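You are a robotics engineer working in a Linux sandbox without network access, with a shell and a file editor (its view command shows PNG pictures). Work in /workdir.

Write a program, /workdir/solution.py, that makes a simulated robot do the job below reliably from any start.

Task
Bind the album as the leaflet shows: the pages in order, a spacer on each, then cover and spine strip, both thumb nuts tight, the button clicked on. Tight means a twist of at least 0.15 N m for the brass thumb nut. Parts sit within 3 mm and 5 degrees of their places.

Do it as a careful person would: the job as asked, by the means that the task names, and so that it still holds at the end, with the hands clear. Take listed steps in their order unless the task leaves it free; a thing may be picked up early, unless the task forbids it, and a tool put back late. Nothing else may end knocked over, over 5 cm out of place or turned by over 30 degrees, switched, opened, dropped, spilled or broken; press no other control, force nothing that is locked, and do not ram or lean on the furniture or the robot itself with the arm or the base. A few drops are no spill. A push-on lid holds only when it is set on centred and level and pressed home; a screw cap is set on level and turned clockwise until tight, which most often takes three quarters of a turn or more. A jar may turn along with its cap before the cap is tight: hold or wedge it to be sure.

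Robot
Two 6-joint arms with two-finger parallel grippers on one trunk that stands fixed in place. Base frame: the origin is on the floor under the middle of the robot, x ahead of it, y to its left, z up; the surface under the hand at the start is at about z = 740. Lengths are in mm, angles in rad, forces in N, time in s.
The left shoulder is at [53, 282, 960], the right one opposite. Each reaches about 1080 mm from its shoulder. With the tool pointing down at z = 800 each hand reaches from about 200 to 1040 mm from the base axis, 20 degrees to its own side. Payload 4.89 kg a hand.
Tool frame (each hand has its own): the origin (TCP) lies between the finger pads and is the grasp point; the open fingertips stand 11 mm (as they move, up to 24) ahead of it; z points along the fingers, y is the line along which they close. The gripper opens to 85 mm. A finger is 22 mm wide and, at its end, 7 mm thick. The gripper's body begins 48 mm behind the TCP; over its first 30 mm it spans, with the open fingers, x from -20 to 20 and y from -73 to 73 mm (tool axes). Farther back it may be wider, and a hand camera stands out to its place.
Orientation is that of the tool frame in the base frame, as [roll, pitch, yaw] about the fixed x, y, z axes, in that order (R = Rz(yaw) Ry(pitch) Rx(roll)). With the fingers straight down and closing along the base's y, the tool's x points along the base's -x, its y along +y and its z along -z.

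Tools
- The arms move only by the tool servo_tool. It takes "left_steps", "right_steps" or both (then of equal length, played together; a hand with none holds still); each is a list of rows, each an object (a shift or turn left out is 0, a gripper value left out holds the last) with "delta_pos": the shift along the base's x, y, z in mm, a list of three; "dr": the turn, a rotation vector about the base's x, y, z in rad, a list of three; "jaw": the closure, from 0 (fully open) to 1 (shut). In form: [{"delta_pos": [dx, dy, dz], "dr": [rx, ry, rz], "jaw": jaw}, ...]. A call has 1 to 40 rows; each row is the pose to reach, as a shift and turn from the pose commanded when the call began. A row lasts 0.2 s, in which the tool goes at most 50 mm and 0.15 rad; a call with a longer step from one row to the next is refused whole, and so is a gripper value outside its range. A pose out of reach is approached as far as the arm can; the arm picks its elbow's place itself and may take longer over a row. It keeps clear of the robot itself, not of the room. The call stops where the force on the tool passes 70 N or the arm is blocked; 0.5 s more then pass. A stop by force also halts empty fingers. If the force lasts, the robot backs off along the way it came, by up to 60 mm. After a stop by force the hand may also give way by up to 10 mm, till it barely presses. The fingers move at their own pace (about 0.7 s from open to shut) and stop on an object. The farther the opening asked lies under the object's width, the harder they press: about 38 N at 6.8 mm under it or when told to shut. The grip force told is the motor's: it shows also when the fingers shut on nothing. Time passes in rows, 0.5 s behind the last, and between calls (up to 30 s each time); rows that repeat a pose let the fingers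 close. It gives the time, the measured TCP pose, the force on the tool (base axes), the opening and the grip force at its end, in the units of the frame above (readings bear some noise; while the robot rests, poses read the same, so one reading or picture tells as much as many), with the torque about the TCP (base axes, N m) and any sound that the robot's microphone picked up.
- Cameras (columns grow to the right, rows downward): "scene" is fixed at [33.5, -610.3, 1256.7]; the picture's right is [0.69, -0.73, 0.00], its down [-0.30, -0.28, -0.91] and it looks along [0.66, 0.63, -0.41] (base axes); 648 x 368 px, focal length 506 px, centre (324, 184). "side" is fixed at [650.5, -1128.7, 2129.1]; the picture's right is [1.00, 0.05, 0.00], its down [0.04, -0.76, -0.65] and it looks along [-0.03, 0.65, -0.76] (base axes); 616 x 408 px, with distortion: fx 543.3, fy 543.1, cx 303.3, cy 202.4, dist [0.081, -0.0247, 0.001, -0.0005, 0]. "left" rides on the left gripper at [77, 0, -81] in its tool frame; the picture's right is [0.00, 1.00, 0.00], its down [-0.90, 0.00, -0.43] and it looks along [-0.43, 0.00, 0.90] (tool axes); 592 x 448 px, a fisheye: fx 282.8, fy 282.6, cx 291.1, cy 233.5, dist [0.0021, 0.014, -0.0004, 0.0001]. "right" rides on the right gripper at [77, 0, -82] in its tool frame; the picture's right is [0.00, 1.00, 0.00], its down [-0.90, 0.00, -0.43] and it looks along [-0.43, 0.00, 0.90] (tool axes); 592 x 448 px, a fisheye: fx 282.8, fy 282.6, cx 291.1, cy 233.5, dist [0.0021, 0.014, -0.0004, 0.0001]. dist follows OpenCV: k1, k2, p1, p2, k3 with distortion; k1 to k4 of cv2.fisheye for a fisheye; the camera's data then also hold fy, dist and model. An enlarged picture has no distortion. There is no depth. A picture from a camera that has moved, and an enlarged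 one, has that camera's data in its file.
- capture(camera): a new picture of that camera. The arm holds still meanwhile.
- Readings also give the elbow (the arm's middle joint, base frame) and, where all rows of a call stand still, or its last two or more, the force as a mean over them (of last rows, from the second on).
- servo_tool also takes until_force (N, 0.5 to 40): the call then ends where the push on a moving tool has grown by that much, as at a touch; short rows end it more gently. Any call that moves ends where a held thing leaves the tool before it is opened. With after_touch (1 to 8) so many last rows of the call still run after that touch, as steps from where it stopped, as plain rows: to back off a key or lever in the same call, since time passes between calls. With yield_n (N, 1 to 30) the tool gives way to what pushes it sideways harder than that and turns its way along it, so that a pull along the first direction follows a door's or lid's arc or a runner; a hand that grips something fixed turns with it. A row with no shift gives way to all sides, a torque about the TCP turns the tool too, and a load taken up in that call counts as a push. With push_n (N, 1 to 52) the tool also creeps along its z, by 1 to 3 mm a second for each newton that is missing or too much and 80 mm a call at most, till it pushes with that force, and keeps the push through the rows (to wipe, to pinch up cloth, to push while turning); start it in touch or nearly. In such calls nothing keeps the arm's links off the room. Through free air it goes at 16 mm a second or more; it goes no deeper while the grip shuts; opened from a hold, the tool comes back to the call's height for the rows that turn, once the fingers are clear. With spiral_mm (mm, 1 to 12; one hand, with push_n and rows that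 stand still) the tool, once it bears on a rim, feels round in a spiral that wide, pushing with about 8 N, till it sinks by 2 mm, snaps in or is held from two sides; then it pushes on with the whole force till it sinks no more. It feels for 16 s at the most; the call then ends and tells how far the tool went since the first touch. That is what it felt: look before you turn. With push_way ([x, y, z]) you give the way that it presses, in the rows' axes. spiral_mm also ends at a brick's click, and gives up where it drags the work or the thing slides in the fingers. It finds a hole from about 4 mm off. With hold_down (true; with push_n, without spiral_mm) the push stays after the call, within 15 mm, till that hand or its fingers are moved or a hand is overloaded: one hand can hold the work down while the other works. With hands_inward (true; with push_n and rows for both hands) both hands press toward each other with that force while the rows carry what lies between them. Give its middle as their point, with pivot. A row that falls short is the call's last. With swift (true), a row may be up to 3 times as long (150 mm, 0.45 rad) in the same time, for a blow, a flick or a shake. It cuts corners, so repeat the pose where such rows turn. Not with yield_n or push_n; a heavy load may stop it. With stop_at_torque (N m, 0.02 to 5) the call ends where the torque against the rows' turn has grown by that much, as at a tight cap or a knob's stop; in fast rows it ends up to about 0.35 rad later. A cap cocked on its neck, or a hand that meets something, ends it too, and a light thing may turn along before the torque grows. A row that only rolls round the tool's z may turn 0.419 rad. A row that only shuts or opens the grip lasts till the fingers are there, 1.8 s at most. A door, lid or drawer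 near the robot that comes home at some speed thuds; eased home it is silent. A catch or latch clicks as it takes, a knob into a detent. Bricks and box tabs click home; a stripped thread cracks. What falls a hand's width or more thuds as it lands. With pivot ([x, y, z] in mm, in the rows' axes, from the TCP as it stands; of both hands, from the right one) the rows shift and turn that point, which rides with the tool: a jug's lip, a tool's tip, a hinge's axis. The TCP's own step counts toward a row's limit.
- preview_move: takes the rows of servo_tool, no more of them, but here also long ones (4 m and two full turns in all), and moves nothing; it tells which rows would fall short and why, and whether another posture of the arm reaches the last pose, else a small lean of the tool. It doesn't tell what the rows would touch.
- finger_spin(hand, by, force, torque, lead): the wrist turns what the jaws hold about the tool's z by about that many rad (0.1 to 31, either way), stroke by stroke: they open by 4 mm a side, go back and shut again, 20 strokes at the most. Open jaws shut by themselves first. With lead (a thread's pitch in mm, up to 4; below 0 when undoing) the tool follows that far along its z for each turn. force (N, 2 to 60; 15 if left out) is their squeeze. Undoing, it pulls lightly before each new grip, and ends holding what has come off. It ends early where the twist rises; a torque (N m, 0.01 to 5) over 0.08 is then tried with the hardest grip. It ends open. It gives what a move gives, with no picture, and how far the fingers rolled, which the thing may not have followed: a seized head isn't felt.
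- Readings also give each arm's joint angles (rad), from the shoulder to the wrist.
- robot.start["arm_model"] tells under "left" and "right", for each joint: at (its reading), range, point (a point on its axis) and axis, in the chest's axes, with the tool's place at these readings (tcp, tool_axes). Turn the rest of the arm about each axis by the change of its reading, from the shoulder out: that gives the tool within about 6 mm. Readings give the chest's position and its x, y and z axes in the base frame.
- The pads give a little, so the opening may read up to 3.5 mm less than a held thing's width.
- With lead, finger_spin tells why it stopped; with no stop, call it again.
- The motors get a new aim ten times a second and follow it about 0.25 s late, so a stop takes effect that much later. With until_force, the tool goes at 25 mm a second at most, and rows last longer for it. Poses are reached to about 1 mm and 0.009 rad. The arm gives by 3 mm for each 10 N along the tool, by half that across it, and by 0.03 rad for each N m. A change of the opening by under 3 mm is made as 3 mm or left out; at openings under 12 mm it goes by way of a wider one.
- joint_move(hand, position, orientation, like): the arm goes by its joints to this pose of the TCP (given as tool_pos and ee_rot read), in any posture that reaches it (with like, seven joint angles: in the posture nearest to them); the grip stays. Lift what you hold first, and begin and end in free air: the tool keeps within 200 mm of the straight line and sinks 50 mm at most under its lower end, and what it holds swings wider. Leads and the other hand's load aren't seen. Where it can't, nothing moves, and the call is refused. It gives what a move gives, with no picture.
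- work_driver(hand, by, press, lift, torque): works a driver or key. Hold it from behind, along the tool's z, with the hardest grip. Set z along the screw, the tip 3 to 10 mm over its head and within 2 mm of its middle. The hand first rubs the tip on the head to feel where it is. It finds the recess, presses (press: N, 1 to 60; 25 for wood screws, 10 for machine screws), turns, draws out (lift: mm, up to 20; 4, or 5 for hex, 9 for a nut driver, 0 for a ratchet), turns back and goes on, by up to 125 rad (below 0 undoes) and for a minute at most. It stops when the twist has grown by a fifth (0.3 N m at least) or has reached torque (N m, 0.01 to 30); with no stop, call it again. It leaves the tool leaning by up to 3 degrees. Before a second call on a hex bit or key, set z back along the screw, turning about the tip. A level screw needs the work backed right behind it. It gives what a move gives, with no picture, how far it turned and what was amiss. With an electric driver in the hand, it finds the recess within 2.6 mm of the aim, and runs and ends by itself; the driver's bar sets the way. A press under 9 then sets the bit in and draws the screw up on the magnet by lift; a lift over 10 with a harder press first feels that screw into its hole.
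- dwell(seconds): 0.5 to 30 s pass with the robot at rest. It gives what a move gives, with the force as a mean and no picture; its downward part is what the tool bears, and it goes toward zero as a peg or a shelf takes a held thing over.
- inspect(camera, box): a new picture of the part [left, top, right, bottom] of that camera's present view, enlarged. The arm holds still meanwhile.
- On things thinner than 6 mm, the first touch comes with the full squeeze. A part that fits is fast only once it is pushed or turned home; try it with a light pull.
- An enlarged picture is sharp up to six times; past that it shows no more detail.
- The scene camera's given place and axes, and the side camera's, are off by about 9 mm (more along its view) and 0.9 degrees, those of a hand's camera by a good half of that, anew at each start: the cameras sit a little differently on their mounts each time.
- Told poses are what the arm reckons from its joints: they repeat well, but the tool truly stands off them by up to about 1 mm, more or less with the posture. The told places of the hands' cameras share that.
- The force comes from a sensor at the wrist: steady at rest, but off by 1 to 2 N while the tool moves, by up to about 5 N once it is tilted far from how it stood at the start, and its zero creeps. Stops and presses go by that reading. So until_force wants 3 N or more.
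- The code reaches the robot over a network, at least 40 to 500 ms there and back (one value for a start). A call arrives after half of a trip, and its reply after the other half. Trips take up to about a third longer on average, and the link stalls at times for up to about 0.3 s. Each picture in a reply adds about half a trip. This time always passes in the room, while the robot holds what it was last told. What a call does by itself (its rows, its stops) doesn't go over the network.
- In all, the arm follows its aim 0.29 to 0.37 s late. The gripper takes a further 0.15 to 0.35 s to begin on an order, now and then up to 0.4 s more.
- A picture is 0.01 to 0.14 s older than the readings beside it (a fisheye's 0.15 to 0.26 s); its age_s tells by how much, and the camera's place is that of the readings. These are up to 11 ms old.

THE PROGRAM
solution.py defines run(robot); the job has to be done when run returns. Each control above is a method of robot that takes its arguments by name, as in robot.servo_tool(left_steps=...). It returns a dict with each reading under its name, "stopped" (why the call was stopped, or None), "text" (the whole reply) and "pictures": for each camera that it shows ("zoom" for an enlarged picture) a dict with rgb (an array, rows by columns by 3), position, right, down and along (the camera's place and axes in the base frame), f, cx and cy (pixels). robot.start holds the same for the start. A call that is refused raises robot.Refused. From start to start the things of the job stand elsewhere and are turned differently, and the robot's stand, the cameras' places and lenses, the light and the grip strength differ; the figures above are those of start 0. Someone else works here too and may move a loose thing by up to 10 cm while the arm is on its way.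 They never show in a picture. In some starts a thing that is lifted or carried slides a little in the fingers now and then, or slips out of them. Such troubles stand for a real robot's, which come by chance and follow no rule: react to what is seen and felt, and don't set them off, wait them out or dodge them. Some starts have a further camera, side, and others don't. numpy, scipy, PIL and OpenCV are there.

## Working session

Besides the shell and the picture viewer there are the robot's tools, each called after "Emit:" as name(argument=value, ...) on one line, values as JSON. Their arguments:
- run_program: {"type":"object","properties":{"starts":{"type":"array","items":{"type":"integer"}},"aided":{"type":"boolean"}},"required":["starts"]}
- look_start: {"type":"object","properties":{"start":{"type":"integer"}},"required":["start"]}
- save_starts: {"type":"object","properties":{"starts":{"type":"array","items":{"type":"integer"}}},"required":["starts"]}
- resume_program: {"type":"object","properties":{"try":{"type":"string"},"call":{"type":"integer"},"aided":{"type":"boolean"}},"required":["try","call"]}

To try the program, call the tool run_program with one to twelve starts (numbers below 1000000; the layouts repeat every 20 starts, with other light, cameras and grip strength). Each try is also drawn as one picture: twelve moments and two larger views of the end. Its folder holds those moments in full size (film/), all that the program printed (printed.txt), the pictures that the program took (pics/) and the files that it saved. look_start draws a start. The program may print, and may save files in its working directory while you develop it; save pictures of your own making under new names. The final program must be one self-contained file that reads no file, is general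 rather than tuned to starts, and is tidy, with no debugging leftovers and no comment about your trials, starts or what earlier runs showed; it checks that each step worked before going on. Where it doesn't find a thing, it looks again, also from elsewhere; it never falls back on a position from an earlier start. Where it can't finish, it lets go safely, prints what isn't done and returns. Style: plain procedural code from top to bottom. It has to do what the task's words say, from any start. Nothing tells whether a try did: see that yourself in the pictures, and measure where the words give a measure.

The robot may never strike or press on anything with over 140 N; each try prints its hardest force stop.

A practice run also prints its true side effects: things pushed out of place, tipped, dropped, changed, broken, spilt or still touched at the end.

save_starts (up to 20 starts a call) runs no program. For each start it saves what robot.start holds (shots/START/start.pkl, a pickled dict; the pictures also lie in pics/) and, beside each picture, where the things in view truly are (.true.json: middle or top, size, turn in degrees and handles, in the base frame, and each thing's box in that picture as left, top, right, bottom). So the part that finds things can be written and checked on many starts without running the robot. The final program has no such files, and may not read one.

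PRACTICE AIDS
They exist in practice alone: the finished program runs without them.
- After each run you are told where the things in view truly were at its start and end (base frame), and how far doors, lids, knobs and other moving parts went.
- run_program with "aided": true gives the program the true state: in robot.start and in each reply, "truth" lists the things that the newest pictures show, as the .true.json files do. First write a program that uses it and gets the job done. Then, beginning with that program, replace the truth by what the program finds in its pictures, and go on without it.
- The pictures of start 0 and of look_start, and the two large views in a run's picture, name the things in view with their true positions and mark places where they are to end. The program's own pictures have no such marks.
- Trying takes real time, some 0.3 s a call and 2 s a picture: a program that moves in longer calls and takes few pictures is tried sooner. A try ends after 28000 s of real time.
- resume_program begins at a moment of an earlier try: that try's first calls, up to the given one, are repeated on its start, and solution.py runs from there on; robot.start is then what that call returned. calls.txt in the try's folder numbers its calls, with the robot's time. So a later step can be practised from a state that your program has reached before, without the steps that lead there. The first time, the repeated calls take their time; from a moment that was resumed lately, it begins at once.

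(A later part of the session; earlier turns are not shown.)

```bash
cd /workdir; cat src/5_steps.py
```

```text
# ---------------------------------------------------------------- holding

def width_of(name):
    return FLAT[name][0] if name in FLAT else 2 * ROUND[name][0][-1][0]


def holding(hand):
    return reading(hand, "grip_force") > 6


def level_of(layer):
    """How high the stack's part of that number belongs, in the back cover's frame."""
    return sum(FLAT[name][1] for name in ["back cover"] + STACK[:layer])


def album_points(hand):
    """Points on the album as far as it is bound, and on its jig."""
    def block(half_x, low_y, high_y, top):
        return lattice(np.linspace(-half_x, half_x, 21), np.linspace(low_y, high_y, 10), np.linspace(0, top, 4))

    done = STACK[:state["stacked"]]
    level = level_of(len(done))
    face = level_of(len(done) - 1) if done and not is_board(done[-1]) else level
    jig = block(71, -33, 33, 5)
    points = [block(60, -27, 27, face), block(60, 11, 27, level), jig[np.abs(jig[:, 0]) > 48]]
    if done and "front cover" not in done:
        points.append(block(33, -23, 7, face + PHOTO_HEIGHT))
    for tip in PINS["posts"] + PINS["stud"] * ("front cover" in done):
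        points += [circle(tip - UP * depth, 3, 8)[0] for depth in range(0, 40, 8)]
    nuts = [circle(nut + UP * height, 12, 12)[0] for nut in state["bound nuts"] for height in (4, ROUND_HEIGHT)]
    return np.vstack([apply(state[hand]["album"], np.vstack(points)), *nuts])


def is_hidden_by(name, pose, view, points):
    """For each point, whether the view shows the part at that pose in its place."""
    if name in ROUND:
        return np.linalg.norm((points - apply(pose, UP * ROUND_HEIGHT / 2))[..., :2], axis=-1) < 16
    width, thickness, _ = FLAT[name]
    eye, points = (apply(np.linalg.inv(pose), each) - UP * thickness / 2 for each in (view["camera"][:3, 3], points))
    crossings = eye + (points - eye) * eye[2] / (eye[2] - points[..., 2:])
    return (np.abs(crossings[..., :2]) < [LENGTH / 2 + 3, width / 2 + 3]).all(-1)


def obstacles(views, name, pose):
    """Points that the hand has to keep clear of when it takes the part at that pose."""
    hand = views[0]["hand"]
    middle = over_mat(hand, pose[:3, 3])
    grid = plane(middle + UP * (REST_HEIGHT + 1), 76, 76, 2)
    covered = np.min([sample(1 - colour_map(view, "mat"), project(view, grid)) for view in views], 0) > 0.7
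    covered &= (np.abs(grid - state["mat middle"]) < state["mat half"])[..., :2].all(2)
    hidden = np.all([is_hidden_by(name, pose, view, grid) for view in views], 0)
    low = grid[cv2.medianBlur(np.uint8(covered & ~hidden), 3) > 0]
    # The leaflet leans back from beyond the mat's far edge.
    leaflet = lattice([state["mat end"] + 15], middle[1] + np.arange(-120, 121, 8), np.arange(0, 250, 8))
    leaflet += leaflet[:, 2:] * [0.55, 0, 0] + UP * middle[2]
    return np.vstack([low, low - UP * 6, album_points(hand), leaflet])


def clearance(grasp, opening, points):
    """The least gap between the points and the hand: pads, their backs, knuckles, linkage, body, camera."""
    half = opening / 2
    boxes = np.array([[(-11, half, 0), (11, half + 8, 38)], [(-11, half, 4), (11, half + 11, 38)],
                      [(-11, half, 17), (11, half + 14, 38)], [(-20, -1, 38), (20, half + 31, 94)],
                      [(-42, -1, 94), (42, 42, 250)], [(42, -1, 83), (100, 22, 128)]])
    x, y, z = apply(np.linalg.inv(grasp), points).T
    local = np.stack([x, np.abs(y), reach(opening) - z], 1)[:, None]
    return np.maximum(boxes[:, 0] - local, local - boxes[:, 1]).max(2).min()


def misgrips_at(grasp):
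    """How often a grasp like this one has failed."""
    return sum(np.linalg.norm((grasp - other)[:3, 3]) + 20 * np.linalg.norm((grasp - other)[:3, :3]) < 12
               for other in state["misgrips"])


def best_way(ways, points):
    """The best of the ways to grip (grasp, width there, depth that can be spared, cost), with its room.

    Gives the grasp, the width, the opening to come with and the spare depth.
    """
    rated = []
    for grasp, width, spare, cost in ways:
        for opening in (min(width + 11, OPEN), min(width + 5, OPEN)):
            shallow = nudged(grasp, [0, 0, 1.5 - spare + reach(width) - reach(opening), 0, 0, 0])
            room = min(clearance(shallow, opening, points), 2.5)
            merit = room + 2 * min(room, 0) + (opening - width) / 8 - cost - 2 * misgrips_at(grasp)
            rated.append((merit, (grasp, width, opening, spare), room))
    return max(rated, key=lambda each: each[0])[1:]


def is_stuck(room):
    """Tells whether a part is better moved than gripped now: it is hemmed in, or grips keep failing."""
    return len(state["misgrips"]) % 3 in ((0, 2) if room < -1 else (2,))


def drag_clear(robot, hand, name, pose, points):
    """Slides a part toward free room under the shut fingertips, or another way if that failed before."""
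    if name in FLAT:
        frame, half, top = pose, [LENGTH / 2, width_of(name) / 2], [0, 10 * (name == "front cover"), FLAT[name][1]]
    else:
        frame, half, top = make_pose(apply(pose, UP * ROUND_HEIGHT / 2) - UP * 6), [9, 9], UP * 12
    local, ways = apply(np.linalg.inv(frame), points), [turn("z", k * np.pi / 4)[:, 0] for k in range(8)]
    gaps = [sum(np.min((np.abs(local[local[:, 2] > 0] - way * far)[:, :2] - half).max(1), initial=15)
                for far in (4, 12, 24)) - 30 * frame[2, :3] @ way for way in ways]
    way = frame[:3, :3] @ ways[(np.argmax(gaps) + 2 * misgrips_at(pose)) % 8]
    touches = [make_pose(apply(frame, top) + way * ahead + UP * reach(0), downward(wrapped(2 * yaw) / 2))
               for ahead, yaw, _ in lattice([0, 7], heading_of(frame) + np.array([0, np.pi / 2]), [0])]
    touch = max(touches, key=lambda each: min(clearance(each, 0, points), 1))
    state["misgrips"].append(pose)
    move(robot, hand, make_pose(over_mat(hand, touch[:3, 3], SAFE_HEIGHT), touch[:3, :3]), 0, hold=5)
    if move(robot, hand, shifted(touch, UP * -4), step=4, until_force=4):
        # A harder push would slide the whole mat.
        move(robot, hand, shifted(state[hand]["aim"], UP * -1.2))
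        move(robot, hand, shifted(state[hand]["aim"], way * 24), step=1.5, until_force=5.5)


def release(robot, hand):
    set_jaws(robot, hand, reading(hand, "width") + 10)
    state[hand]["taken at"] = None


def grip(robot, hand, name, pose, grasp, width, opening, spare):
    """Grips the part that lies at that pose, where it is that wide. Tells whether the fingers hold it.

    They may meet the ground up to spare mm short of the grasp, and then close just above it.
    """
    back = -grasp[:3, 2]
    approach = shifted(grasp, back * (24 if tilt_of(pose) < 0.1 else 36))
    move(robot, hand, make_pose([*approach[:2, 3], max(approach[2, 3], state[hand]["aim"][2, 3])], grasp[:3, :3]),
         opening)
    state["misgrips"].append(grasp)
    if move(robot, hand, approach, step=5, hold=2, until_force=6):
        return False
    view = photograph(robot, hand, corners(name, pose, 8))
    is_edge_on = name in FLAT and pose[:3, 2] @ back < 0.8
    if not is_edge_on and refine([view], name, pose, [1.5, 1.5, 1.5, 0.03, 0.03, 0.03])[1] < 0.4:
        return False
    if move(robot, hand, grasp, step=3, until_force=4):
        if (tool_pose(hand) - grasp)[:3, 3] @ back > spare:
            return False
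        move(robot, hand, shifted(state[hand]["aim"], back * (reach(width) - reach(opening))))
    width = FLAT[name][1] + PHOTO_HEIGHT if is_edge_on else width
    set_jaws(robot, hand, width - (SQUEEZE if name in FLAT else HARD_SQUEEZE))
    state[hand]["taken at"] = tool_pose(hand)
    if holding(hand) and reading(hand, "width") < width + 2.5:
        if not move(robot, hand, shifted(state[hand]["aim"], UP * 8), step=5, until_force=12) and holding(hand):
            state["misgrips"] = []
            return True
    release(robot, hand)
    return False


def carry(robot, hand, name, target):
    """Takes the held part to the target, over the posts. Tells whether it is still held there."""
    aim, step = state[hand]["aim"], 25 if name in FLAT else 16
    if np.linalg.norm((target - aim)[:2, 3]) > 10:
        height = max(target[2, 3], state[hand]["mat"] + CARRY_HEIGHT + reach(reading(hand, "width")))
        righted = [(aim, target)] if aim[:3, 2] @ target[:3, 2] < 0.99 else []
        for place, way in [(aim, aim), *righted, (target, target)]:
            if move(robot, hand, make_pose([*place[:2, 3], height], way[:3, :3]), step=step) or not holding(hand):
                return False
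    return not move(robot, hand, target, step=step, hold=2) and holding(hand)


def spot_aside(robot, hand):
    """A bare spot on this hand's side of the mat. The hand comes back from looking for it."""
    start, near = state[hand]["aim"], state[hand]["album"][:3, 3] + [10, 320 * SIDE[hand], 0]
    spot = free_place(look_from(robot, hand, station(hand)[:3, 3]), near, 60)
    move(robot, hand, start)
    return spot


def set_down(robot, hand, name, target):
    """Takes the held part over to the target, turns it there, and lets it go on the mat."""
    above = shifted(target, UP * 75)
    ways = [make_pose(above[:3, 3], state[hand]["aim"][:3, :3]), above, shifted(target, UP * 16)]
    if all(carry(robot, hand, name, way) for way in ways):
        move(robot, hand, target, step=1.5, until_force=4)
        release(robot, hand)
        move(robot, hand, nudged(state[hand]["aim"], [0, 0, -30, 0, 0, 0]), step=5)


def let_go(robot, hand):
    """Frees the hand: what it still holds goes back to where it was taken."""
    origin = state[hand]["taken at"]
    if origin is not None and reading(hand, "grip_force") > 8:
        rise(robot, hand)
        move(robot, hand, make_pose(over_mat(hand, origin[:3, 3], SAFE_HEIGHT), origin[:3, :3]), step=25)
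        move(robot, hand, origin, step=4, until_force=4)
    if origin is not None:
        release(robot, hand)
    rise(robot, hand)


def squared(name, held):
    """A pose in the tool's frame, turned about the part's holes or middle to lie square to the pads."""
    anchor = holes_of(name).mean(0) if name in FLAT else UP * ROUND_HEIGHT / 2
    along = held[:3, 0] if name in FLAT else unit(np.cross([0, 1, 0], held[:3, 2]))
    up = unit(np.cross(along, [0, 1, 0]))
    up *= np.sign(up @ held[:3, 2])
    axes = np.stack([along, np.cross(up, along), up], 1)
    return make_pose(apply(held, anchor) - axes @ anchor, axes)


def measure_held(robot, hand, name, held):
    """The part's pose in the tool's frame as the camera sees it now; the old one if it can't be made out."""
    view = photograph(robot, hand, corners(name, tool_pose(hand) @ held, 10))
    guess = view["tool"] @ held
    if name in FLAT:
        # Board gives in a grip by its edges, and is then only as wide as the opening.
        share = reading(hand, "width") / width_of(name)
        narrowed = np.diag([1, share if 0.6 < share < 1 else 1, 1, 1])
        pose, support = measure_flat([view], name, guess @ narrowed, [4, 1, 3, 0.03, 0.08, 0.02], 0.8)
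        pose = pose @ np.linalg.inv(narrowed)
    else:
        steps = np.arange(-6, 6.1, 0.6)
        shifts = lattice(steps, [-0.5, 0, 0.5], steps) @ view["tool"][:3, :3].T
        guesses = [nudged(guess, [0, 0, 0, 0, pitch, 0]) for pitch in (0, -0.15, 0.15, -0.3, 0.3)]
        pose, support = measure_round([view], name, guesses, shifts, [1, 1, 1, 0.02, 0.05, 0.01])
    return squared(name, np.linalg.inv(view["tool"]) @ pose) if support > 0.6 else held


# ---------------------------------------------------------------- pages, spacers, cover and strip

def seat_of(hand, layer):
    """Where the stack's part of that number belongs."""
    inset = (FLAT["back cover"][0] - FLAT[STACK[layer]][0]) / 2
    return nudged(state[hand]["album"], [0, inset, level_of(layer), 0, 0, 0])


def is_on_posts(name, pose, album):
    """Tells whether a flat part at that pose has a post through each of its holes."""
    gaps = apply(np.linalg.inv(album) @ pose, holes_of(name) * [1, 1, 0])[:, None] - PINS["posts"]
    return ((np.linalg.norm(gaps[..., :2], axis=2) < 3) & (gaps[..., 2] < -2.5)).any(1).all()


def is_seated(hand, layer, pose):
    """Tells whether the stack's part of that number lies all the way down on the posts."""
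    name = STACK[layer]
    above = (apply(pose, holes_of(name)) - apply(seat_of(hand, layer), holes_of(name)))[:, 2]
    return is_on_posts(name, pose, state[hand]["album"]) and above.max() < (3.5 if name == "spacer" else 2.2)


def flat_grasps(hand, name, pose):
    """Ways to grip a flat part: grasp, width there, depth that can be spared, cost.

    It is taken by its long edges, by its photo or stud, or, if it stands steep, by its faces.
    """
    width, thickness, _ = FLAT[name]
    half_turn = np.pi * (abs(heading_of(pose)) > 2.3)
    along = pose[:3, 0] * np.cos(half_turn)
    across = unit(np.cross(UP, along))
    frame = make_pose(apply(pose, UP * thickness / 2), np.stack([along, across, np.cross(along, across)], 1))
    _, run, climb = pose[:3, 1] @ frame[:3, :3] * np.copysign(1, pose[:3, 1] @ frame[:3, 2])
    ways = []
    if climb < 0.55:
        span, sag = width * abs(run) + thickness * climb, (width * climb + thickness * abs(run)) / 2
        # Off its rests it is taken with the very tips, which then catch nothing that lies under it.
        on_rests = abs(pose[2, 3] - state[hand]["mat"] - REST_HEIGHT) < 1.6 and climb < 0.1
        depth, cost = (GRIP_DEPTH, 0) if on_rests else (4 - thickness, 1.5 + 10 * climb)
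        ways.append((make_pose(UP * (reach(span) - sag - depth), downward()), span, depth + thickness, cost))
    if climb > 0.5:
        # The fingers swing it up about its lower edge, off whatever it leans on.
        lean = np.arctan2(run, climb)
        raised = np.sign(lean) * np.clip(abs(lean) - 0.15, 0, 0.42)
        span = 2 * width * np.sin(abs(lean - raised)) + 9
        bite = max(10, width * (1 - np.cos(lean - raised)) + reach(0) - reach(span + 11) + 5)
        foot = make_pose(np.array([0, run, climb]) * -width / 2, turn("x", -raised))
        ways.append((foot @ make_pose(UP * (width - bite + reach(0)), downward()), span, 4, 2.5))
    ways = [(frame @ shifted(grasp, [x, 0, 0]), *rest, cost + abs(x) / 30)
            for grasp, *rest, cost in ways for x in np.linspace(-56, 56, 29)]
    if is_board(name) and climb < 0.75:
        place, span, cost = (STUD[:2], 5, 2.5) if name == "front cover" else (PHOTO_MIDDLE, PHOTO_WIDTH, 1.2)
        grasp = pose @ make_pose([*place, thickness + 0.6 + reach(span)], downward(half_turn))
        ways.append((grasp, span, 2, cost + 2 * climb))
    return ways


def lay_flat(robot, hand, name, held, spot):
    """Lays down a flat part that is held askew. One held by its faces is leant so that it falls face up."""
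    is_pinched = reading(hand, "width") < 8
    axes = turn("ZX", -np.pi / 2, 0.6 * np.sign(held[1, 2]) * is_pinched) @ downward()
    hanging = max(apply(held, corners(name, np.eye(4), 0))[:, 2].max(), reach(0))
    set_down(robot, hand, name, make_pose(spot + UP * 3 - axes @ [held[0, 3], 0, hanging], axes))


def take_flat(robot, views, name, pose):
    """Grips a flat part and gives its pose in the tool's frame.

    One that leans or is hemmed in is only laid better; then, as after a failed grip, None is given.
    """
    hand = views[0]["hand"]
    if tilt_of(pose) < 0.05:
        pose = make_pose(pose[:3, 3], turn("z", yaw_of(pose)))
    points, on_posts = obstacles(views, name, pose), is_on_posts(name, pose, state[hand]["album"])
    way, room = best_way(flat_grasps(hand, name, pose), points)
    if is_stuck(room) and not on_posts:
        return drag_clear(robot, hand, name, pose, points)

    held = np.linalg.inv(way[0]) @ pose
    is_askew = (abs(held[1, 2]) > 0.1 or abs(held[0, 3]) > 30) and not on_posts
    spot = spot_aside(robot, hand) if is_askew else None
    if not grip(robot, hand, name, pose, *way):
        return None
    held = np.linalg.inv(state[hand]["taken at"]) @ pose
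    return lay_flat(robot, hand, name, held, spot) if is_askew else squared(name, held)


def thread(robot, hand, layer, held):
    """Leads the held part down the posts and lets it go there. Tells whether it did."""
    name, seat, album = STACK[layer], seat_of(hand, layer), state[hand]["album"]
    floor = seat[2, 3] + (PHOTO_HEIGHT if name == "spacer" else 0)
    height = apply(album, FIRST_POST)[2] - seat[2, 3]
    if not carry(robot, hand, name, shifted(seat, UP * (height + 14)) @ np.linalg.inv(held)):
        return False
    held = measure_held(robot, hand, name, held)
    # A hole that is off centre catches on a post's tip, or on the shoulder under its thread.
    for miss in [(0, 0), (0, 0), (-0.6, 0), (0.6, 0), (0, 0.6), (0, -0.6), (-1, 0), (1, 0)]:
        goal = shifted(seat, [*miss, 0]) @ np.linalg.inv(held)
        last = max(0, floor + reach(reading(hand, "width")) - goal[2, 3]) + 1
        move(robot, hand, shifted(goal, UP * (height + 4)), step=6)
        caught = move(robot, hand, shifted(goal, UP * last), step=2.5, until_force=4)
        if not holding(hand):
            return False
        held = measure_held(robot, hand, name, held)
        pose = tool_pose(hand) @ held
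        height = pose[2, 3] - seat[2, 3]
        if is_on_posts(name, pose, album) and not (caught and height > last + 2):
            break
    if is_on_posts(name, pose, album):
        release(robot, hand)
    return is_on_posts(name, pose, album)


def stack_part(robot, layer):
    """Puts the stack's part of that number on the posts and sees that it has come down on them."""
    name, lost_at = STACK[layer], None
    for _ in range(TRIES):
        views, pose = locate(robot, name, lost_at)
        hand = views[0]["hand"]
        if is_seated(hand, layer, pose):
            return
        held = take_flat(robot, views, name, pose)
        threaded = held is not None and thread(robot, hand, layer, held)
        lost_at = reading(hand, "tool_pos")
        let_go(robot, hand)
        state["album seen by"] = None
        if threaded:
            view = look_at_album(robot, hand)
            pose, support = measure_flat([view], name, seat_of(hand, layer), [1.5, 1.5, 2, 0.02, 0.02, 0.02], 0.7)
            if support > 0.65 and is_seated(hand, layer, pose):
                return
    raise Unfinished(f"the {name} does not go onto the posts")


# ---------------------------------------------------------------- nuts and button

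def round_grasps(hand, name, pose):
    """Ways to grip a round part across its rim: grasp, width there, depth that can be spared, cost.

    One that doesn't stand upright is best taken so that it can be tipped over toward upright.
    """
    tilt, axis, yaws = tilt_of(pose), pose[:3, 2], np.radians(np.arange(-90, 91, 15))
    if tilt < 0.35:
        ways = [(yaw, 0, 4, abs(yaw) / 2) for yaw in yaws]
    elif tilt > 2.6:
        ways = [(yaw, pitch, 2, abs(yaw) / 2 + 3 * (pitch == 0)) for yaw in yaws for pitch in (LEAN_BACK, 0)]
    else:
        yaw = np.arctan2(-axis[1], -axis[0])
        ways = [(yaw, LEAN_BACK, 3, 0), (yaw, 0, 5, 1), (wrapped(yaw + np.pi), 0, 5, 4)]
        ways = [way for way in ways if abs(SIDE[hand] * way[0] + reading(hand, "joint angles")[0]) < 2.8]
    middle, width = apply(pose, UP * ROUND_HEIGHT / 2), width_of(name)
    return [(nudged(make_pose(middle, downward(yaw, pitch)), [aside, 0, depth - reach(width), 0, 0, 0]),
             width, 4, cost + abs(aside) / 2) for yaw, pitch, depth, cost in ways for aside in (0, -6, 6)]


def take_round(robot, views, name, pose):
    """Grips a round part where there is room and gives its pose in the tool's frame, or None."""
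    hand, points = views[0]["hand"], obstacles(views, name, pose)
    way, room = best_way(round_grasps(hand, name, pose), points)
    if is_stuck(room):
        return drag_clear(robot, hand, name, pose, points)
    if grip(robot, hand, name, pose, *way):
        return squared(name, np.linalg.inv(state[hand]["taken at"]) @ pose)
    return None


def tip_over(robot, hand, name, held, spot):
    """Sets the held part down on that spot, turned as far toward upright as the hand can lean."""
    lean = np.arctan2(held[0, 2], -held[2, 2])
    yaw = -SIDE[hand] * np.pi / 2
    if -2.8 < lean < -0.9:
        axes = downward(-yaw)
    else:
        axes = downward(yaw, np.clip(lean if lean > -2.8 else np.pi, LEAN_BACK, LEAN_OVER))
    set_down(robot, hand, name, make_pose(spot + UP * 5 - axes @ apply(held, UP * ROUND_HEIGHT / 2), axes))


def set_on(robot, hand, name, held, tip):
    """Lowers the held part over a pin's tip and lets it go. Gives the place of its underside, or None."""
    # The button is set on with the pads along the spine, so that they keep clear of the strip.
    across = wrapped(2 * yaw_of(state[hand]["album"])) / 2 - SIDE[hand] * np.pi / 2
    on_tip = make_pose(tip, turn("z", across if name == "button" else 0))
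    for _ in range(3):
        if not carry(robot, hand, name, shifted(on_tip, UP * 12) @ np.linalg.inv(held)):
            break
        held = measure_held(robot, hand, name, held)
        entry = on_tip @ np.linalg.inv(held)
        move(robot, hand, shifted(entry, UP * 3), step=6)
        move(robot, hand, shifted(entry, UP * -6), step=1.5, until_force=4)
        if holding(hand) and reading(hand, "tool_pos")[2] > entry[2, 3] - 2.5:
            move(robot, hand, hold=4, push_n=6, spiral_mm=2.5)
        if holding(hand) and reading(hand, "tool_pos")[2] < entry[2, 3] - 2.5:
            release(robot, hand)
            return np.array([*tip[:2], (tool_pose(hand) @ held)[2, 3]])
    return None


def put_on_pin(robot, name, pin, lost_at):
    """Gets a nut or the button onto its pin, after standing it upright if need be.

    Gives the open hand that is left over it, and the place of the part's underside.
    """
    for _ in range(TRIES):
        views, pose = locate(robot, name, lost_at)
        hand, upright = views[0]["hand"], tilt_of(pose) < 0.35
        tip = apply(state[hand]["album"], pin)
        if tilt_of(pose) < 0.15 and np.linalg.norm((pose[:3, 3] - tip)[:2]) < 3:
            return hand, np.array([*tip[:2], pose[2, 3]])
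        spot = None if upright else spot_aside(robot, hand)
        held = take_round(robot, views, name, pose)
        if held is not None and not upright:
            tip_over(robot, hand, name, held, spot)
        elif held is not None:
            state["album seen by"] = None
            place = set_on(robot, hand, name, held, tip)
            if place is not None:
                return hand, place
        lost_at = reading(hand, "tool_pos")
        let_go(robot, hand)
    raise Unfinished(f"the {name} cannot be set in its place")


def height_on_pin(robot, hand, name, home):
    """How far above its home the nut or button stands on its pin, or None if it isn't there."""
    view = photograph(robot, hand, corners(name, make_pose(home + UP * 3), 10))
    shifts = lattice(np.arange(-1.2, 1.3, 0.6), np.arange(-1.2, 1.3, 0.6), np.arange(-2, 10, 0.5))
    pose, support = measure_round([view], name, [make_pose(home)], shifts, [0.3, 0.3, 2, 0.01, 0.01, 0.01])
    return pose[2, 3] - home[2] if support > 0.5 else None


def spin_nut(robot, hand, angle, torque):
    """Turns the nut between the fingers. Tells whether the twist rose to that torque."""
    state["reply"] = robot.finger_spin(hand=hand, by=angle, torque=torque, lead=float(np.sign(angle)) * THREAD_PITCH)
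    state[hand]["aim"], reason = tool_pose(hand), state["reply"]["stopped"] or ""
    if reading(hand, "width") < width_of("nut") + 5:
        set_jaws(robot, hand, width_of("nut") + 10)
    return "torque asked for" in reason


def tighten(robot, hand, home, height):
    """Screws down the nut that stands that high above its home. Tells whether it ends tight and down."""
    for _ in range(8):
        place = home + UP * (max(height, 0) + 3 + reach(width_of("nut")))
        grasp = make_pose(place, downward(yaw_of(state[hand]["aim"])))
        if np.linalg.norm((grasp - state[hand]["aim"])[:3, 3]) > 10:
            move(robot, hand, shifted(grasp, UP * 20), width_of("nut") + 10, step=20, hold=3)
        move(robot, hand, grasp, step=4, until_force=6)
        tight = spin_nut(robot, hand, 31, NUT_TORQUE) and spin_nut(robot, hand, 3, NUT_TORQUE)
        height = height_on_pin(robot, hand, "nut", home)
        if height is None or tight and height < 2.5:
            return height is not None
        if tight:
            # It binds before it is down: back it off and start it anew.
            spin_nut(robot, hand, -6, 4 * NUT_TORQUE)
    return False


def press_on(robot, hand, home, height):
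    """Presses the button with the shut fingers, harder and harder until it clicks. Tells whether it is home."""
    axes = downward(yaw_of(state[hand]["aim"]))
    touch = make_pose(home + UP * (height + ROUND_HEIGHT + reach(0)), axes)
    move(robot, hand, shifted(touch, UP * 8), step=15)
    set_jaws(robot, hand, 0)
    move(robot, hand, shifted(touch, UP * -8), step=2, until_force=4)
    for force in (12, 25, 38, 52):
        move(robot, hand, hold=6, push_n=force)
        if state["clicked"]:
            break
    move(robot, hand, shifted(touch, UP * 8), step=10)
    move(robot, hand, opening=50, hold=5)
    height = height_on_pin(robot, hand, "button", home)
    return height is not None and height < (3 if state["clicked"] else 1)


def fasten(robot, name, pin):
    """Puts a nut on its post and tightens it, or the button on the stud and presses it on."""
    lost_at, state["clicked"] = None, False
    for _ in range(3):
        hand, place = put_on_pin(robot, name, pin, lost_at)
        home = apply(state[hand]["album"], pin) - UP * HOME_DEPTH[name]
        done = (tighten if name == "nut" else press_on)(robot, hand, home, place[2] - home[2])
        rise(robot, hand)
        unwind(robot, hand)
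        state["album seen by"], lost_at = None, home
        if done:
            state["bound nuts"] += [home] if name == "nut" else []
            return
    raise Unfinished(f"the {name} does not go home")


# ---------------------------------------------------------------- the job

def run(robot):
    state.update({"reply": robot.start, "stacked": 0, "bound nuts": []})
    for hand in SIDE:
        state[hand] = {"aim": tool_pose(hand), "mat": MAT_HEIGHT, "taken at": None}
    to_do = STACK + ["first thumb nut", "second thumb nut", "button"]
    try:
        get_ready(robot)
        for layer in range(len(STACK)):
            stack_part(robot, layer)
            state["stacked"] += 1
            to_do.pop(0)
        for name, pin in [("nut", FIRST_POST), ("nut", SECOND_POST), ("button", STUD)]:
            fasten(robot, name, pin)
            to_do.pop(0)
        print("The album is bound.")
    except (Unfinished, robot.Refused) as trouble:
        print(f"Stopped: {trouble}. Not done: {', '.join(to_do)}.")
    for hand in SIDE:
        let_go(robot, hand)
        if "mat middle" in state:
            park(robot, hand)
```

```bash
cd /workdir; cat dev/build.sh dev/debug.py dev/off.py dev/edit.py dev/s.sh dev/tally.py; ls runs | tail -12
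```

```text
#!/bin/bash
# build.sh [extra files...]: the program plus development add-ons
cd /workdir; cat src/*.py "$@" > solution.py; python3 -m py_compile solution.py && python3 -m pyflakes solution.py 2>/dev/null; rm -rf __pycache__; wc -l solution.py


# ================================================================ DEBUG WRAPPER (development only)
import pickle as _pk, time as _time, traceback as _tb
np.set_printoptions(precision=1, suppress=True, linewidth=250)
_L, _V, _D = [], [], {'calls': 0, 'depth': 0, 'truth': [], 'states': {}}
def log(*a): _L.append('%4d %6.1f ' % (_D['calls'], state.get('reply', {}).get('clock', 0)) + ' ' * _D['depth'] + ' '.join(str(x) for x in a))
def _f(x):
    if isinstance(x, np.ndarray) and x.shape == (4, 4):
        return '<%s %s>' % (np.array2string(x[:3, 3], precision=2), np.degrees(Rotation.from_matrix(x[:3, :3]).as_euler('xyz')))
    if isinstance(x, np.ndarray): return str(x) if x.size < 5 else '.'
    if isinstance(x, dict): return 'v%s' % x.get('n')
    if isinstance(x, (list, tuple)): return '(' + ','.join(_f(y) for y in x[:3]) + ')'
    if isinstance(x, (float, np.floating)): return '%.2f' % x
    return '' if isinstance(x, _Robot) else str(x)
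def _wrap(name, nargs=9, enter=False):
    fn = globals()[name]
    def wrapper(*a, **k):
        head = name + ' ' + ' '.join(_f(x) for x in a[:nargs])
        if enter:
            log('>>', head)
            if _D['depth'] == 0: _D['states'][_D['calls']] = _pk.dumps(_slim())
        _D['depth'] += 1
        try: r = fn(*a, **k)
        finally: _D['depth'] -= 1
        if r is not None or not enter: log(' '.join((head + ' = ' + _f(r)).split()))
        return r
    globals()[name] = wrapper
def _slim():
    return {k: (dict(v, lens={a: (b if a != 'rgb' else np.zeros(b.shape[:2] + (0,))) for a, b in v.get('lens', {}).items()}) if k in SIDE else v) for k, v in state.items() if k not in ('reply', 'overview')}
class _Robot:
    def __init__(s, r): s._r = r; s.start = r.start; s.Refused = r.Refused
    def __getattr__(s, n):
        def call(**k):
            r = getattr(s._r, n)(**k); _D['calls'] += 1
            if n in ('capture', 'inspect'): _D['truth'] = r.get('truth', [])
            elif n != 'preview_move':
                h = k.get('hand') or ('left' if 'left_steps' in k else 'right')
                t = r['text'].split('\n'); i = [j for j, l in enumerate(t) if l.startswith('chest axes')]
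                ex = [l[:110] for l in t[:i[0]] if 'heard' in l or 'out of reach' in l] + [l[:130 if 'changed by as' not in l else 17] for l in t[i[0] + 1:]]
                if ex or r['stopped'] or 'push_n' in k or _D.get('all'):
                    log('  *', n, h, {a: b for a, b in k.items() if 'steps' not in a and a != 'hand'}, r[h + '_tool_pos'], 'F', r[h + '_wrist_force'], 'w', r[h + '_width'], r[h + '_grip_force'], ex)
            return r
        return call
_make_view = make_view
def make_view(hand, picture):
    v = _make_view(hand, picture); v['n'] = len(_V)
    _V.append(dict({k: x for k, x in v.items() if k != 'rgb'}, png=cv2.imencode('.png', v['rgb'])[1], truth=_D['truth'], width=float(reading(hand, 'width'))))
    return v
def _true(name, place):
    T = [t for t in _D['truth'] if all(w in t['name'].split() for w in name.split())]
    if T:
        t = min(T, key=lambda t: np.linalg.norm(np.array(t['centre']) - place)); log('    truth', name, t['centre'][:2], t['foot_top_z'][0], 'yaw', t['yaw'], 'tilt', t['tilt'])
for _n, _a in [('measure_flat', 2), ('measure_round', 2), ('recognise', 3), ('recognise_leaning', 2), ('recognise_cocked', 2), ('drag_clear', 3), ('best_way', 0), ('lay_flat', 4), ('solve_mount', 0), ('free_place', 1), ('measure_held', 3), ('grip', 8), ('thread', 3), ('set_on', 3), ('height_on_pin', 3), ('tighten', 4), ('press_on', 4), ('calibrate_camera', 3), ('find_album', 2), ('tip_over', 5)]: _wrap(_n, _a)
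for _n in ('get_ready', 'stack_part', 'fasten'): _wrap(_n, enter=True)
_sightings = sightings
def sightings(view, name, heights, earlier=None):
    r = _sightings(view, name, heights, earlier); log('sightings', _f(view), name, ' '.join('%.2f@%d,%d,%d' % (s, *p[:3, 3]) for s, p in sorted(r, key=lambda e: -e[0])[:5])); return r
_locate = locate
def locate(robot, name, lost_at):
    if lost_at is not None: log('!! RETRY', name, lost_at)
    r = _locate(robot, name, lost_at); _true(name, r[1][:3, 3]); return r
_run = run
def run(robot):
    t = _time.time()
    try: _run(_Robot(robot))
    except BaseException: log(_tb.format_exc()); raise
    finally:
        log('END real %.0f s, cpu %.0f s' % (_time.time() - t, _time.process_time()))
        print(_L[-1], '; retries:', sum('RETRY' in l for l in _L))
        open('log.txt', 'w').write('\n'.join(_L) + '\n')
        _pk.dump({'views': _V, 'state': _slim(), 'states': _D['states']}, open('views.pkl', 'wb'))
"""Offline harness."""
import sys, pickle, time, os, glob
import numpy as np, cv2
sys.path.insert(0,'/workdir/dev')
from mont import mont
np.set_printoptions(precision=2,suppress=True,linewidth=200)
for f in sorted(glob.glob('/workdir/src/*.py')): exec(compile(open(f).read(),f,'exec'))
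def init(s):
    d=pickle.load(open(f'/workdir/shots/{s}/start.pkl','rb')); state['reply']=d
    for h in SIDE:
        p=d['pictures'][h]; m=np.linalg.inv(tool_pose(h))@told_camera(p); c=mat_colour(p['rgb']); w=MAT_BLUE*c[1]/c[2]
        state[h]={'told mount':m,'mount':m,'lens':p,'balance':np.float32([1/w,1,w]),'mat':749.,'aim':tool_pose(h)}
    return d
def V(d):
    state['reply']=d['read']; return make_view(d['hand'],d['pic'])
def load(run,s):
    init(s); D=pickle.load(open(f'/workdir/runs/{run}_start{s}/data.pkl','rb'))
    for h,m in pickle.load(open(f'/workdir/dev/mount{s}.pkl','rb')).items(): state[h]['mount']=m
    return D
def views(folder):
    """Views of a debug run (dicts with truth and tag); also sets the state."""
    d=pickle.load(open(glob.glob(f'/workdir/runs/{folder}*/views.pkl')[0],'rb')); state.update(d['state'])
    for v in d['views']: v['rgb']=cv2.imdecode(v.pop('png'),1)
    return d['views']
def short(n):
    for k in list(FLAT)+list(ROUND):
        if all(w in n.split() for w in k.split()): return k
def draw(view,name,pose,im=None,crop=False):
    im=view['rgb'].copy() if im is None else im
    px=seen_edges(view,name,pose)[1]
    for u in px: cv2.circle(im,tuple(np.rint(np.clip(u,-1e4,1e4)*8).astype(int)),6,(255,0,255),-1,cv2.LINE_AA,3)
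    if crop:
        c=(px.min(0)+px.max(0))/2; r=(px.max(0)-px.min(0)).max()*0.7
        im=cv2.resize(cv2.getRectSubPix(im,(int(2*r),int(2*r)),tuple(map(float,c))),(crop,crop),interpolation=cv2.INTER_AREA)
    return im
def fmt(P): return f"{P[:3,3]} {np.degrees(Rotation.from_matrix(P[:3,:3]).as_euler('xyz'))}"
def lazy(run):
    """Undecoded views of a run plus its log; dec(v) makes one usable."""
    d=pickle.load(open(f'/workdir/runs/{run}/views.pkl','rb')); state.update(d['state'])
    return d['views'], open(f'/workdir/runs/{run}/log.txt').read().split('\n')
def dec(v):
    v=dict(v); v['rgb']=cv2.imdecode(v.pop('png'),1); return v
def allruns(*pre): return sorted(os.path.basename(r) for p in pre for r in glob.glob(f'/workdir/runs/{p}*'))
import re
def parse(s):
    m=re.search(r'<\[(.*?)\] \[(.*?)\]>',s); return make_pose(np.array(m[1].split(),float),turn('xyz',*np.radians(np.array(m[2].split(),float))))
def at(run,call):
    """Views and log of a run, with the state as it was at the start of the step that holds that call."""
    V,L=lazy(run); d=pickle.load(open(f'/workdir/runs/{run}/views.pkl','rb'))['states']
    state.update(pickle.loads(d[max(c for c in d if c<=call)])); state['misgrips']=[]; return V,L
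import re
def sub(f,a,b,n=1):
    p='/workdir/src/'+f if '/' not in f else '/workdir/'+f; s=open(p).read()
    assert s.count(a)>=1 and (n==0 or s.count(a)==n),(f,a,s.count(a)); open(p,'w').write(s.replace(a,b))
def func(f,name,new):
    p='/workdir/src/'+f; s=open(p).read()
    m=re.search(r'^def %s\(.*?(?=^\n\n\S|\Z)'%name,s,re.S|re.M); assert m,name
    s=s[:m.start()]+new.strip('\n')+'\n'+s[m.end():] if new else s[:m.start()]+s[m.end():].lstrip('\n')
    open(p,'w').write(s)
#!/bin/bash
# s.sh RUN_START from to: short log
awk -v a=$2 -v b=$3 '$1>=a && $1<=b' /workdir/runs/${1/_/_start}/log.txt | grep -v "measure_flat\|measure_round\|RETRY\|free_place\|${4:-sightings}" | sed -E 's/^ *([0-9]+) +[0-9.]+ +/\1 /; s/servo_tool //; s/recognise_?/rec /; s/([0-9]\.[0-9])[0-9]/\1/g; s/ +/ /g; s/\[ /[/g; s/ \]/]/g; s/stopped in //; s/until_force/uf/' | cut -c1-${W:-135}
"""tally.py PREFIX: per part with trouble: drops, retries, failed grips, true tilts."""
import sys,re,glob
for f in sorted(glob.glob(f'/workdir/runs/{sys.argv[1]}*/log.txt')):
    o=[]
    for part in re.split(r'\n(?=.*>> )',open(f).read())[1:]:
        if 'RETRY' in part:
            o.append('%s@%s d%d r%d g%d t%s'%(re.search(r'RETRY (\w+)',part)[1][:4],part.split()[0],part.count('DROP')+part.count('left the tool'),part.count('RETRY'),len(re.findall(r' grip .*False',part)),'/'.join(t for t in re.findall(r'tilt (\d+)',part)[1:6] if int(t)>1)))
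    print(f.split('/')[-2][9:],'; '.join(x for x in o if not x.endswith('d1 r1 g0 t')),'| easy',sum(x.endswith('d1 r1 g0 t') for x in o))
017_start28
017_start33
017_start36
018_start26
019_start24
019_start26
019_start30
019_start32
019_start33
019_start34
019_start35
019_start36
```

```bash
cd /workdir; cat dev/drops.py dev/see.py dev/mkresume.py; df -h /workdir /tmp | cat
```

```text
# ---- forced drops (development only)
_P = {'flat': 0.5, 'round': 0.6, 'max': 2}
_carry, _dropped = carry, {}
def carry(robot, hand, name, target):
    if 'rng' not in _D: _D['rng'] = np.random.default_rng(int(abs(robot.start['left_tool_pos'][0]) * 10) + int(robot.start['pictures']['left']['rgb'].sum() % 1000 if 'left' in robot.start['pictures'] else 0))
    rng, aim, key = _D['rng'], state[hand]['aim'], max(_D['states'], default=0)
    if np.linalg.norm((target - aim)[:2, 3]) > 10 and _dropped.get(key, 0) < (_P['max'] if name in ROUND else 1) and rng.random() < _P['flat' if name in FLAT else 'round']:
        _dropped[key] = _dropped.get(key, 0) + 1
        share = np.clip(rng.uniform(-0.4, 1.3), 0, 1) ** 0.6
        height = max(target[2, 3], state[hand]['mat'] + CARRY_HEIGHT + reach(width_of(name)))
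        move(robot, hand, make_pose([*aim[:2, 3], height], aim[:3, :3]), step=25)
        spin = Rotation.from_matrix(target[:3, :3] @ aim[:3, :3].T).as_rotvec()
        move_by(robot, hand, share * (target - aim)[:3, 3] * [1, 1, 0], share * spin, step=25)
        log('## DROP', name, '%.2f' % share, reading(hand, 'tool_pos'))
        kick = rng.normal(0, 1, 3) * [1, 1, 0]
        move_by(robot, hand, kick * (12 if name in ROUND else 4), rng.normal(0, 0.2 if name in ROUND else 0.04, 3), opening=width_of(name) + 5, step=max(np.linalg.norm(kick), 0.2) * (3 if name in ROUND else 1), hold=2)
        return False
    return _carry(robot, hand, name, target)
exec(open('/workdir/dev/off.py').read())
def sheet(ims,w=500,n=3):
    ims=[cv2.resize(i,(w,int(w*i.shape[0]/i.shape[1])),interpolation=cv2.INTER_AREA) if i.shape[0]<=i.shape[1] else cv2.resize(i,(int(w*i.shape[1]/i.shape[0]),w),interpolation=cv2.INTER_AREA) for i in ims]
    ims=[np.pad(i,((0,w-i.shape[0]),(0,w-i.shape[1]),(0,0))) for i in ims]; ims+=[ims[0]*0]*(-len(ims)%n if len(ims)>n else 0)
    cv2.imwrite('/tmp/m.png',np.vstack([np.hstack(ims[i:i+n]) for i in range(0,len(ims),n)])[...,::-1])
ims=[]
for a in sys.argv[1:]:
    r,ns=a.split(':'); V,L=lazy(r.replace('_','_start')); ims+=[dec(V[int(i)])['rgb'] for i in ns.split(',')]
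sheet(ims,400)
"""mkresume.py RUN CALL > addon: restores the state of that moment; follow with a `def job(robot)`."""
import sys,pickle,base64,zlib,glob
d=pickle.load(open(glob.glob(f'/workdir/runs/{sys.argv[1]}/views.pkl')[0],'rb'))
k=max(c for c in d['states'] if c<=int(sys.argv[2]))
print(f'''
import base64 as _b, zlib as _z
def _run(robot):
    state.update(_pk.loads(_z.decompress(_b.b64decode({base64.b64encode(zlib.compress(d['states'][k]))!r}))))
    state['reply'] = robot.start
    for h in SIDE: state[h]['aim'] = tool_pose(h)
    job(robot)
''')
Filesystem      Size  Used Avail Use% Mounted on
/dev/vda        252G  8.7G   73G  11% /
/dev/vda        252G  8.7G   73G  11% /
```

```bash
cd /workdir; grep -n ">> " runs/019_start32/log.txt | tail -5; grep -n ">> " runs/019_start24/log.txt | tail -3;  grep -n ">> " runs/019_start26/log.txt | tail -3; python3 dev/tally.py 019; python3 dev/tally.py 014; for s in runs/014*; do echo $s $(grep -v END $s/printed.txt | tail -1); done
```

```text
52:  50   79.1 >> stack_part  0
67:  73  114.1 >> stack_part  1
83:  98  151.7 >> stack_part  2
99: 124  187.7 >> stack_part  3
202: 248  346.1 >> stack_part  4
336: 484  781.9 >> fasten  nut [40. 19. 43.]
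462: 644 1258.7 >> fasten  nut [-40.  19.  43.]
819: 894 2027.0 >> fasten  button [-5.  -8.  38.6]
247: 354  609.2 >> stack_part  9
272: 395  671.7 >> fasten  nut [40. 19. 43.]
379: 528 1102.4 >> fasten  nut [-40.  19.  43.]
24 gree@50 d1 r4 g2 t; pink@178 d1 r2 g0 t48; yell@297 d1 r1 g0 t15; nut@484 d2 r5 g0 t180/90/180/90; nut@644 d2 r11 g3 t17/17/17/17; butt@894 d2 r5 g0 t79/180/84 | easy 3
26 yell@183 d1 r2 g0 t40; nut@395 d2 r4 g0 t180/180/90; nut@528 d2 r13 g4 t | easy 3
30 pink@98 d1 r1 g0 t16; spac@249 d1 r1 g0 t12; nut@359 d2 r4 g0 t180/90 | easy 1
32 spac@124 d2 r3 g1 t27; yell@248 d3 r13 g4 t22/21/22/21/21 | easy 0
33 pink@115 d2 r3 g0 t; spac@193 d1 r1 g0 t180; nut@473 d2 r2 g0 t | easy 4
34  | easy 1
35 spac@243 d2 r10 g2 t180/180/180/180; fron@413 d2 r3 g0 t11/5; spin@497 d2 r2 g1 t; nut@535 d2 r4 g0 t180/180/90; nut@669 d1 r6 g2 t; butt@815 d3 r5 g0 t79/180/79 | easy 2
36 gree@50 d1 r1 g0 t5; yell@171 d1 r2 g0 t63 | easy 2
22 spac@226 d0 r1 g0 t | easy 0
23 nut@334 d0 r7 g8 t | easy 0
24 spac@238 d0 r3 g0 t | easy 0
25 nut@337 d0 r1 g1 t | easy 0
26  | easy 1
27  | easy 0
28 spac@226 d0 r1 g0 t; nut@350 d2 r5 g0 t180/180/180/90 | easy 0
30 blue@200 d1 r2 g1 t32 | easy 1
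32  | easy 0
33 nut@331 d0 r7 g8 t | easy 0
34 nut@354 d0 r7 g8 t | easy 0
35  | easy 1
runs/014_start22 The album is bound.
runs/014_start23 Stopped: the nut cannot be set in its place. Not done: second thumb nut, button.
runs/014_start24 The album is bound.
runs/014_start25 The album is bound.
runs/014_start26 The album is bound.
runs/014_start27 The album is bound.
runs/014_start28 The album is bound.
runs/014_start30 The album is bound.
runs/014_start32 The album is bound.
runs/014_start33 Stopped: the nut cannot be set in its place. Not done: second thumb nut, button.
runs/014_start34 Stopped: the nut cannot be set in its place. Not done: second thumb nut, button.
runs/014_start35 The album is bound.
```

```bash
cd /workdir; W=150 dev/s.sh 019_32 124 250 "best_way" | head -70
```

```text
124 >> stack_part 3
126 sightings v45 spacer 0.5@660,393,758 0.4@520,445,758 0.4@574,543,758 0.4@558,445,758 0.4@706,445,758
128 sightings v46 spacer 0.9@683,-281,759 0.9@683,-373,759 0.8@711,-233,759 0.4@843,-305,759 0.4@487,-603,759
132 rec (v48) spacer [683.2 -281.5 759.4] = (<[683.7 -280.0 759.8] [-1.5 0.3 -0.]>,1.0)
132 truth spacer [683.0, -280.0] 759.0 yaw -90.0 tilt 0
138 grip right spacer <[683.7 -280.0 759.8] [0. 0. -0.]> <[683.7 -280.0 779.1] [180. 0. 180.]> 16.0 27.0 9.0 = True
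140 ## DROP spacer 0.9 [559.5 -21.4 839.1]
141 thread right 3 = False
145 sightings v50 spacer 0.8@559,-20,774 0.7@549,-22,794 0.7@567,-22,759 0.6@571,-22,749 0.6@699,-216,774
149 rec (v52) spacer [559.7 -20.1 774.4] = (<[558.6 -22.4 777.1] [-25.1 -0.1 -0.3]>,0.9)
151 rec leaning (v52,v53) spacer = (<[558.6 -22.4 777.4] [-27.1 0. -0.3]>,0.9)
151 truth spacer [558.0, -22.0] 773.0 yaw -90.0 tilt 27
159 * right {} [610.8, -21.8, 798.4] F [0.2, 0.9, -0.2] w 7.8 0.1 ['row 2 (right hand): the held thing left the tool; the commanded pose is now the me
160 grip right spacer <[558.6 -22.4 777.4] [-27.1 0. -0.3]> <[610.7 -21.7 798.1] [180. -0. 179.7]> 16.0 27.0 4.0 = False
163 sightings v56 spacer 0.8@711,-231,759 0.7@703,-217,774 0.7@715,-241,749 0.4@559,-15,774 0.4@557,-15,794
167 rec (v58) spacer [711.3 -231.2 759.4] = (<[711.8 -232.9 760.1] [-1.8 0.6 -0.]>,1.0)
167 truth spacer [711.0, -233.0] 759.0 yaw -90.0 tilt 0
173 grip right spacer <[711.8 -232.9 760.1] [0. 0. -0.]> <[711.8 -232.9 779.4] [-180. 0. 180.]> 16.0 27.0 9.0 = True
177 measure_held right spacer = <[0.2 0.1 19.0] [180. -0.1 -179.8]>
179 * right {'uf': 4} [553.6, -10.6, 813.1] F [0.3, 1.3, 0.5] w 15.9 24.6 ['row 8 ']
180 measure_held right spacer = <[-0.4 0.1 19.2] [180. -0.4 -179.9]>
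182 * right {'uf': 4} [553.3, -11.6, 813.0] F [0.6, 1.1, -0.2] w 15.9 24.5 ['row 4 ']
183 measure_held right spacer = <[-0.5 0.1 19.0] [180. -0.6 -179.9]>
185 * right {'uf': 4} [552.1, -11.2, 813.1] F [0.7, 1.0, -1.3] w 15.9 24.9 ['row 4 ']
186 measure_held right spacer = <[-0.9 0.1 19.1] [180. -0.9 -179.8]>
188 * right {'uf': 4} [553.7, -10.3, 813.4] F [0.9, -0.1, 0.4] w 15.9 24.4 ['row 4 ']
189 measure_held right spacer = <[0.3 0.1 18.7] [180. -0.3 -179.9]>
191 * right {'uf': 4} [553.6, -11.2, 813.1] F [0.7, 1.1, 0.2] w 15.9 24.2 ['row 4 ']
192 measure_held right spacer = <[-0.0 0.1 19.0] [180. -0.6 -179.9]>
194 * right {'uf': 4} [553.4, -11.4, 813.2] F [0.2, 0.1, -0.2] w 15.9 24.4 ['row 4 ']
195 measure_held right spacer = <[-0.2 0.1 18.9] [180. -0.8 -179.9]>
197 * right {'uf': 4} [552.6, -10.9, 813.1] F [0.0, 0.4, 0.4] w 15.9 24.6 ['row 4 ']
198 measure_held right spacer = <[-0.6 0.1 18.9] [180. -1.2 -179.9]>
200 * right {'uf': 4} [554.5, -11.3, 813.3] F [0.2, 0.5, -0.3] w 15.9 24.5 ['row 4 ']
201 measure_held right spacer = <[0.2 0.1 19.0] [180. -0.4 -179.9]>
202 thread right 3 = True
208 sightings v70 spacer 0.7@553,-12,793 0.6@553,-8,773 0.6@577,-6,748 0.6@573,-8,758 0.5@459,155,748
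212 rec (v72) spacer [553.3 -12.8 793.7] = (<[553.0 -11.4 793.9] [-0.9 0.6 -0.4]>,0.9)
212 truth spacer [554.0, -11.0] 793.0 yaw -90.0 tilt 0
218 grip left spacer <[553.0 -11.4 793.9] [0. 0. -0.4]> <[553.0 -11.4 818.2] [180. 0. 179.6]> 16.0 27.0 4.0 = True
220 measure_held left spacer = <[-0.2 0.0 25.1] [-180. -0.8 179.8]>
222 * left {'uf': 4} [552.6, -10.4, 813.9] F [0.6, -0.1, 1.0] w 15.9 28.1 ['row 10']
223 measure_held left spacer = <[-0.3 0.0 25.4] [-180. -0.5 179.8]>
225 * left {'uf': 4} [552.3, -11.1, 813.9] F [0.5, 0.3, 2.5] w 15.9 27.9 ['row 5 ']
226 measure_held left spacer = <[-0.2 -0.0 25.0] [-180. -0.7 179.9]>
228 * left {'uf': 4} [552.2, -11.5, 814.0] F [0.8, -0.2, 1.6] w 15.9 27.9 ['row 5 ']
229 measure_held left spacer = <[-0.3 -0. 25.2] [-180. -0.7 179.9]>
231 * left {'uf': 4} [553.1, -10.8, 812.8] F [-0.1, -0.7, 0.4] w 15.9 27.8 ['row 5 ']
232 measure_held left spacer = <[-0.2 0.0 25.1] [-180. -0.7 179.9]>
234 * left {'uf': 4} [552.1, -9.8, 812.7] F [1.0, -0.4, 0.8] w 15.9 27.8 ['row 4 ']
235 measure_held left spacer = <[-0.2 -0. 25.0] [-180. -0.7 179.9]>
237 * left {'uf': 4} [553.1, -11.5, 813.9] F [0.4, 0.1, 1.7] w 15.9 27.9 ['row 4 ']
238 measure_held left spacer = <[-0.1 0.0 24.9] [-180. -0.8 179.9]>
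240 * left {'uf': 4} [551.8, -11.1, 814.1] F [0.6, -0.2, 1.2] w 15.9 28.2 ['row 5 ']
241 measure_held left spacer = <[-0.2 -0. 25.0] [-180. -0.7 180.]>
243 * left {'uf': 4} [552.9, -10.7, 813.7] F [0.3, -0.3, 0.9] w 15.9 27.6 ['row 4 ']
244 measure_held left spacer = <[-0.4 -0.0 24.6] [-180. -1.3 179.9]>
245 thread left 3 = True
248 >> stack_part 4
250 sightings v84 yellow page 0.7@709,144,758 0.4@651,412,758 0.3@567,414,758 0.3@791,134,758 0.3@821,334,758
```

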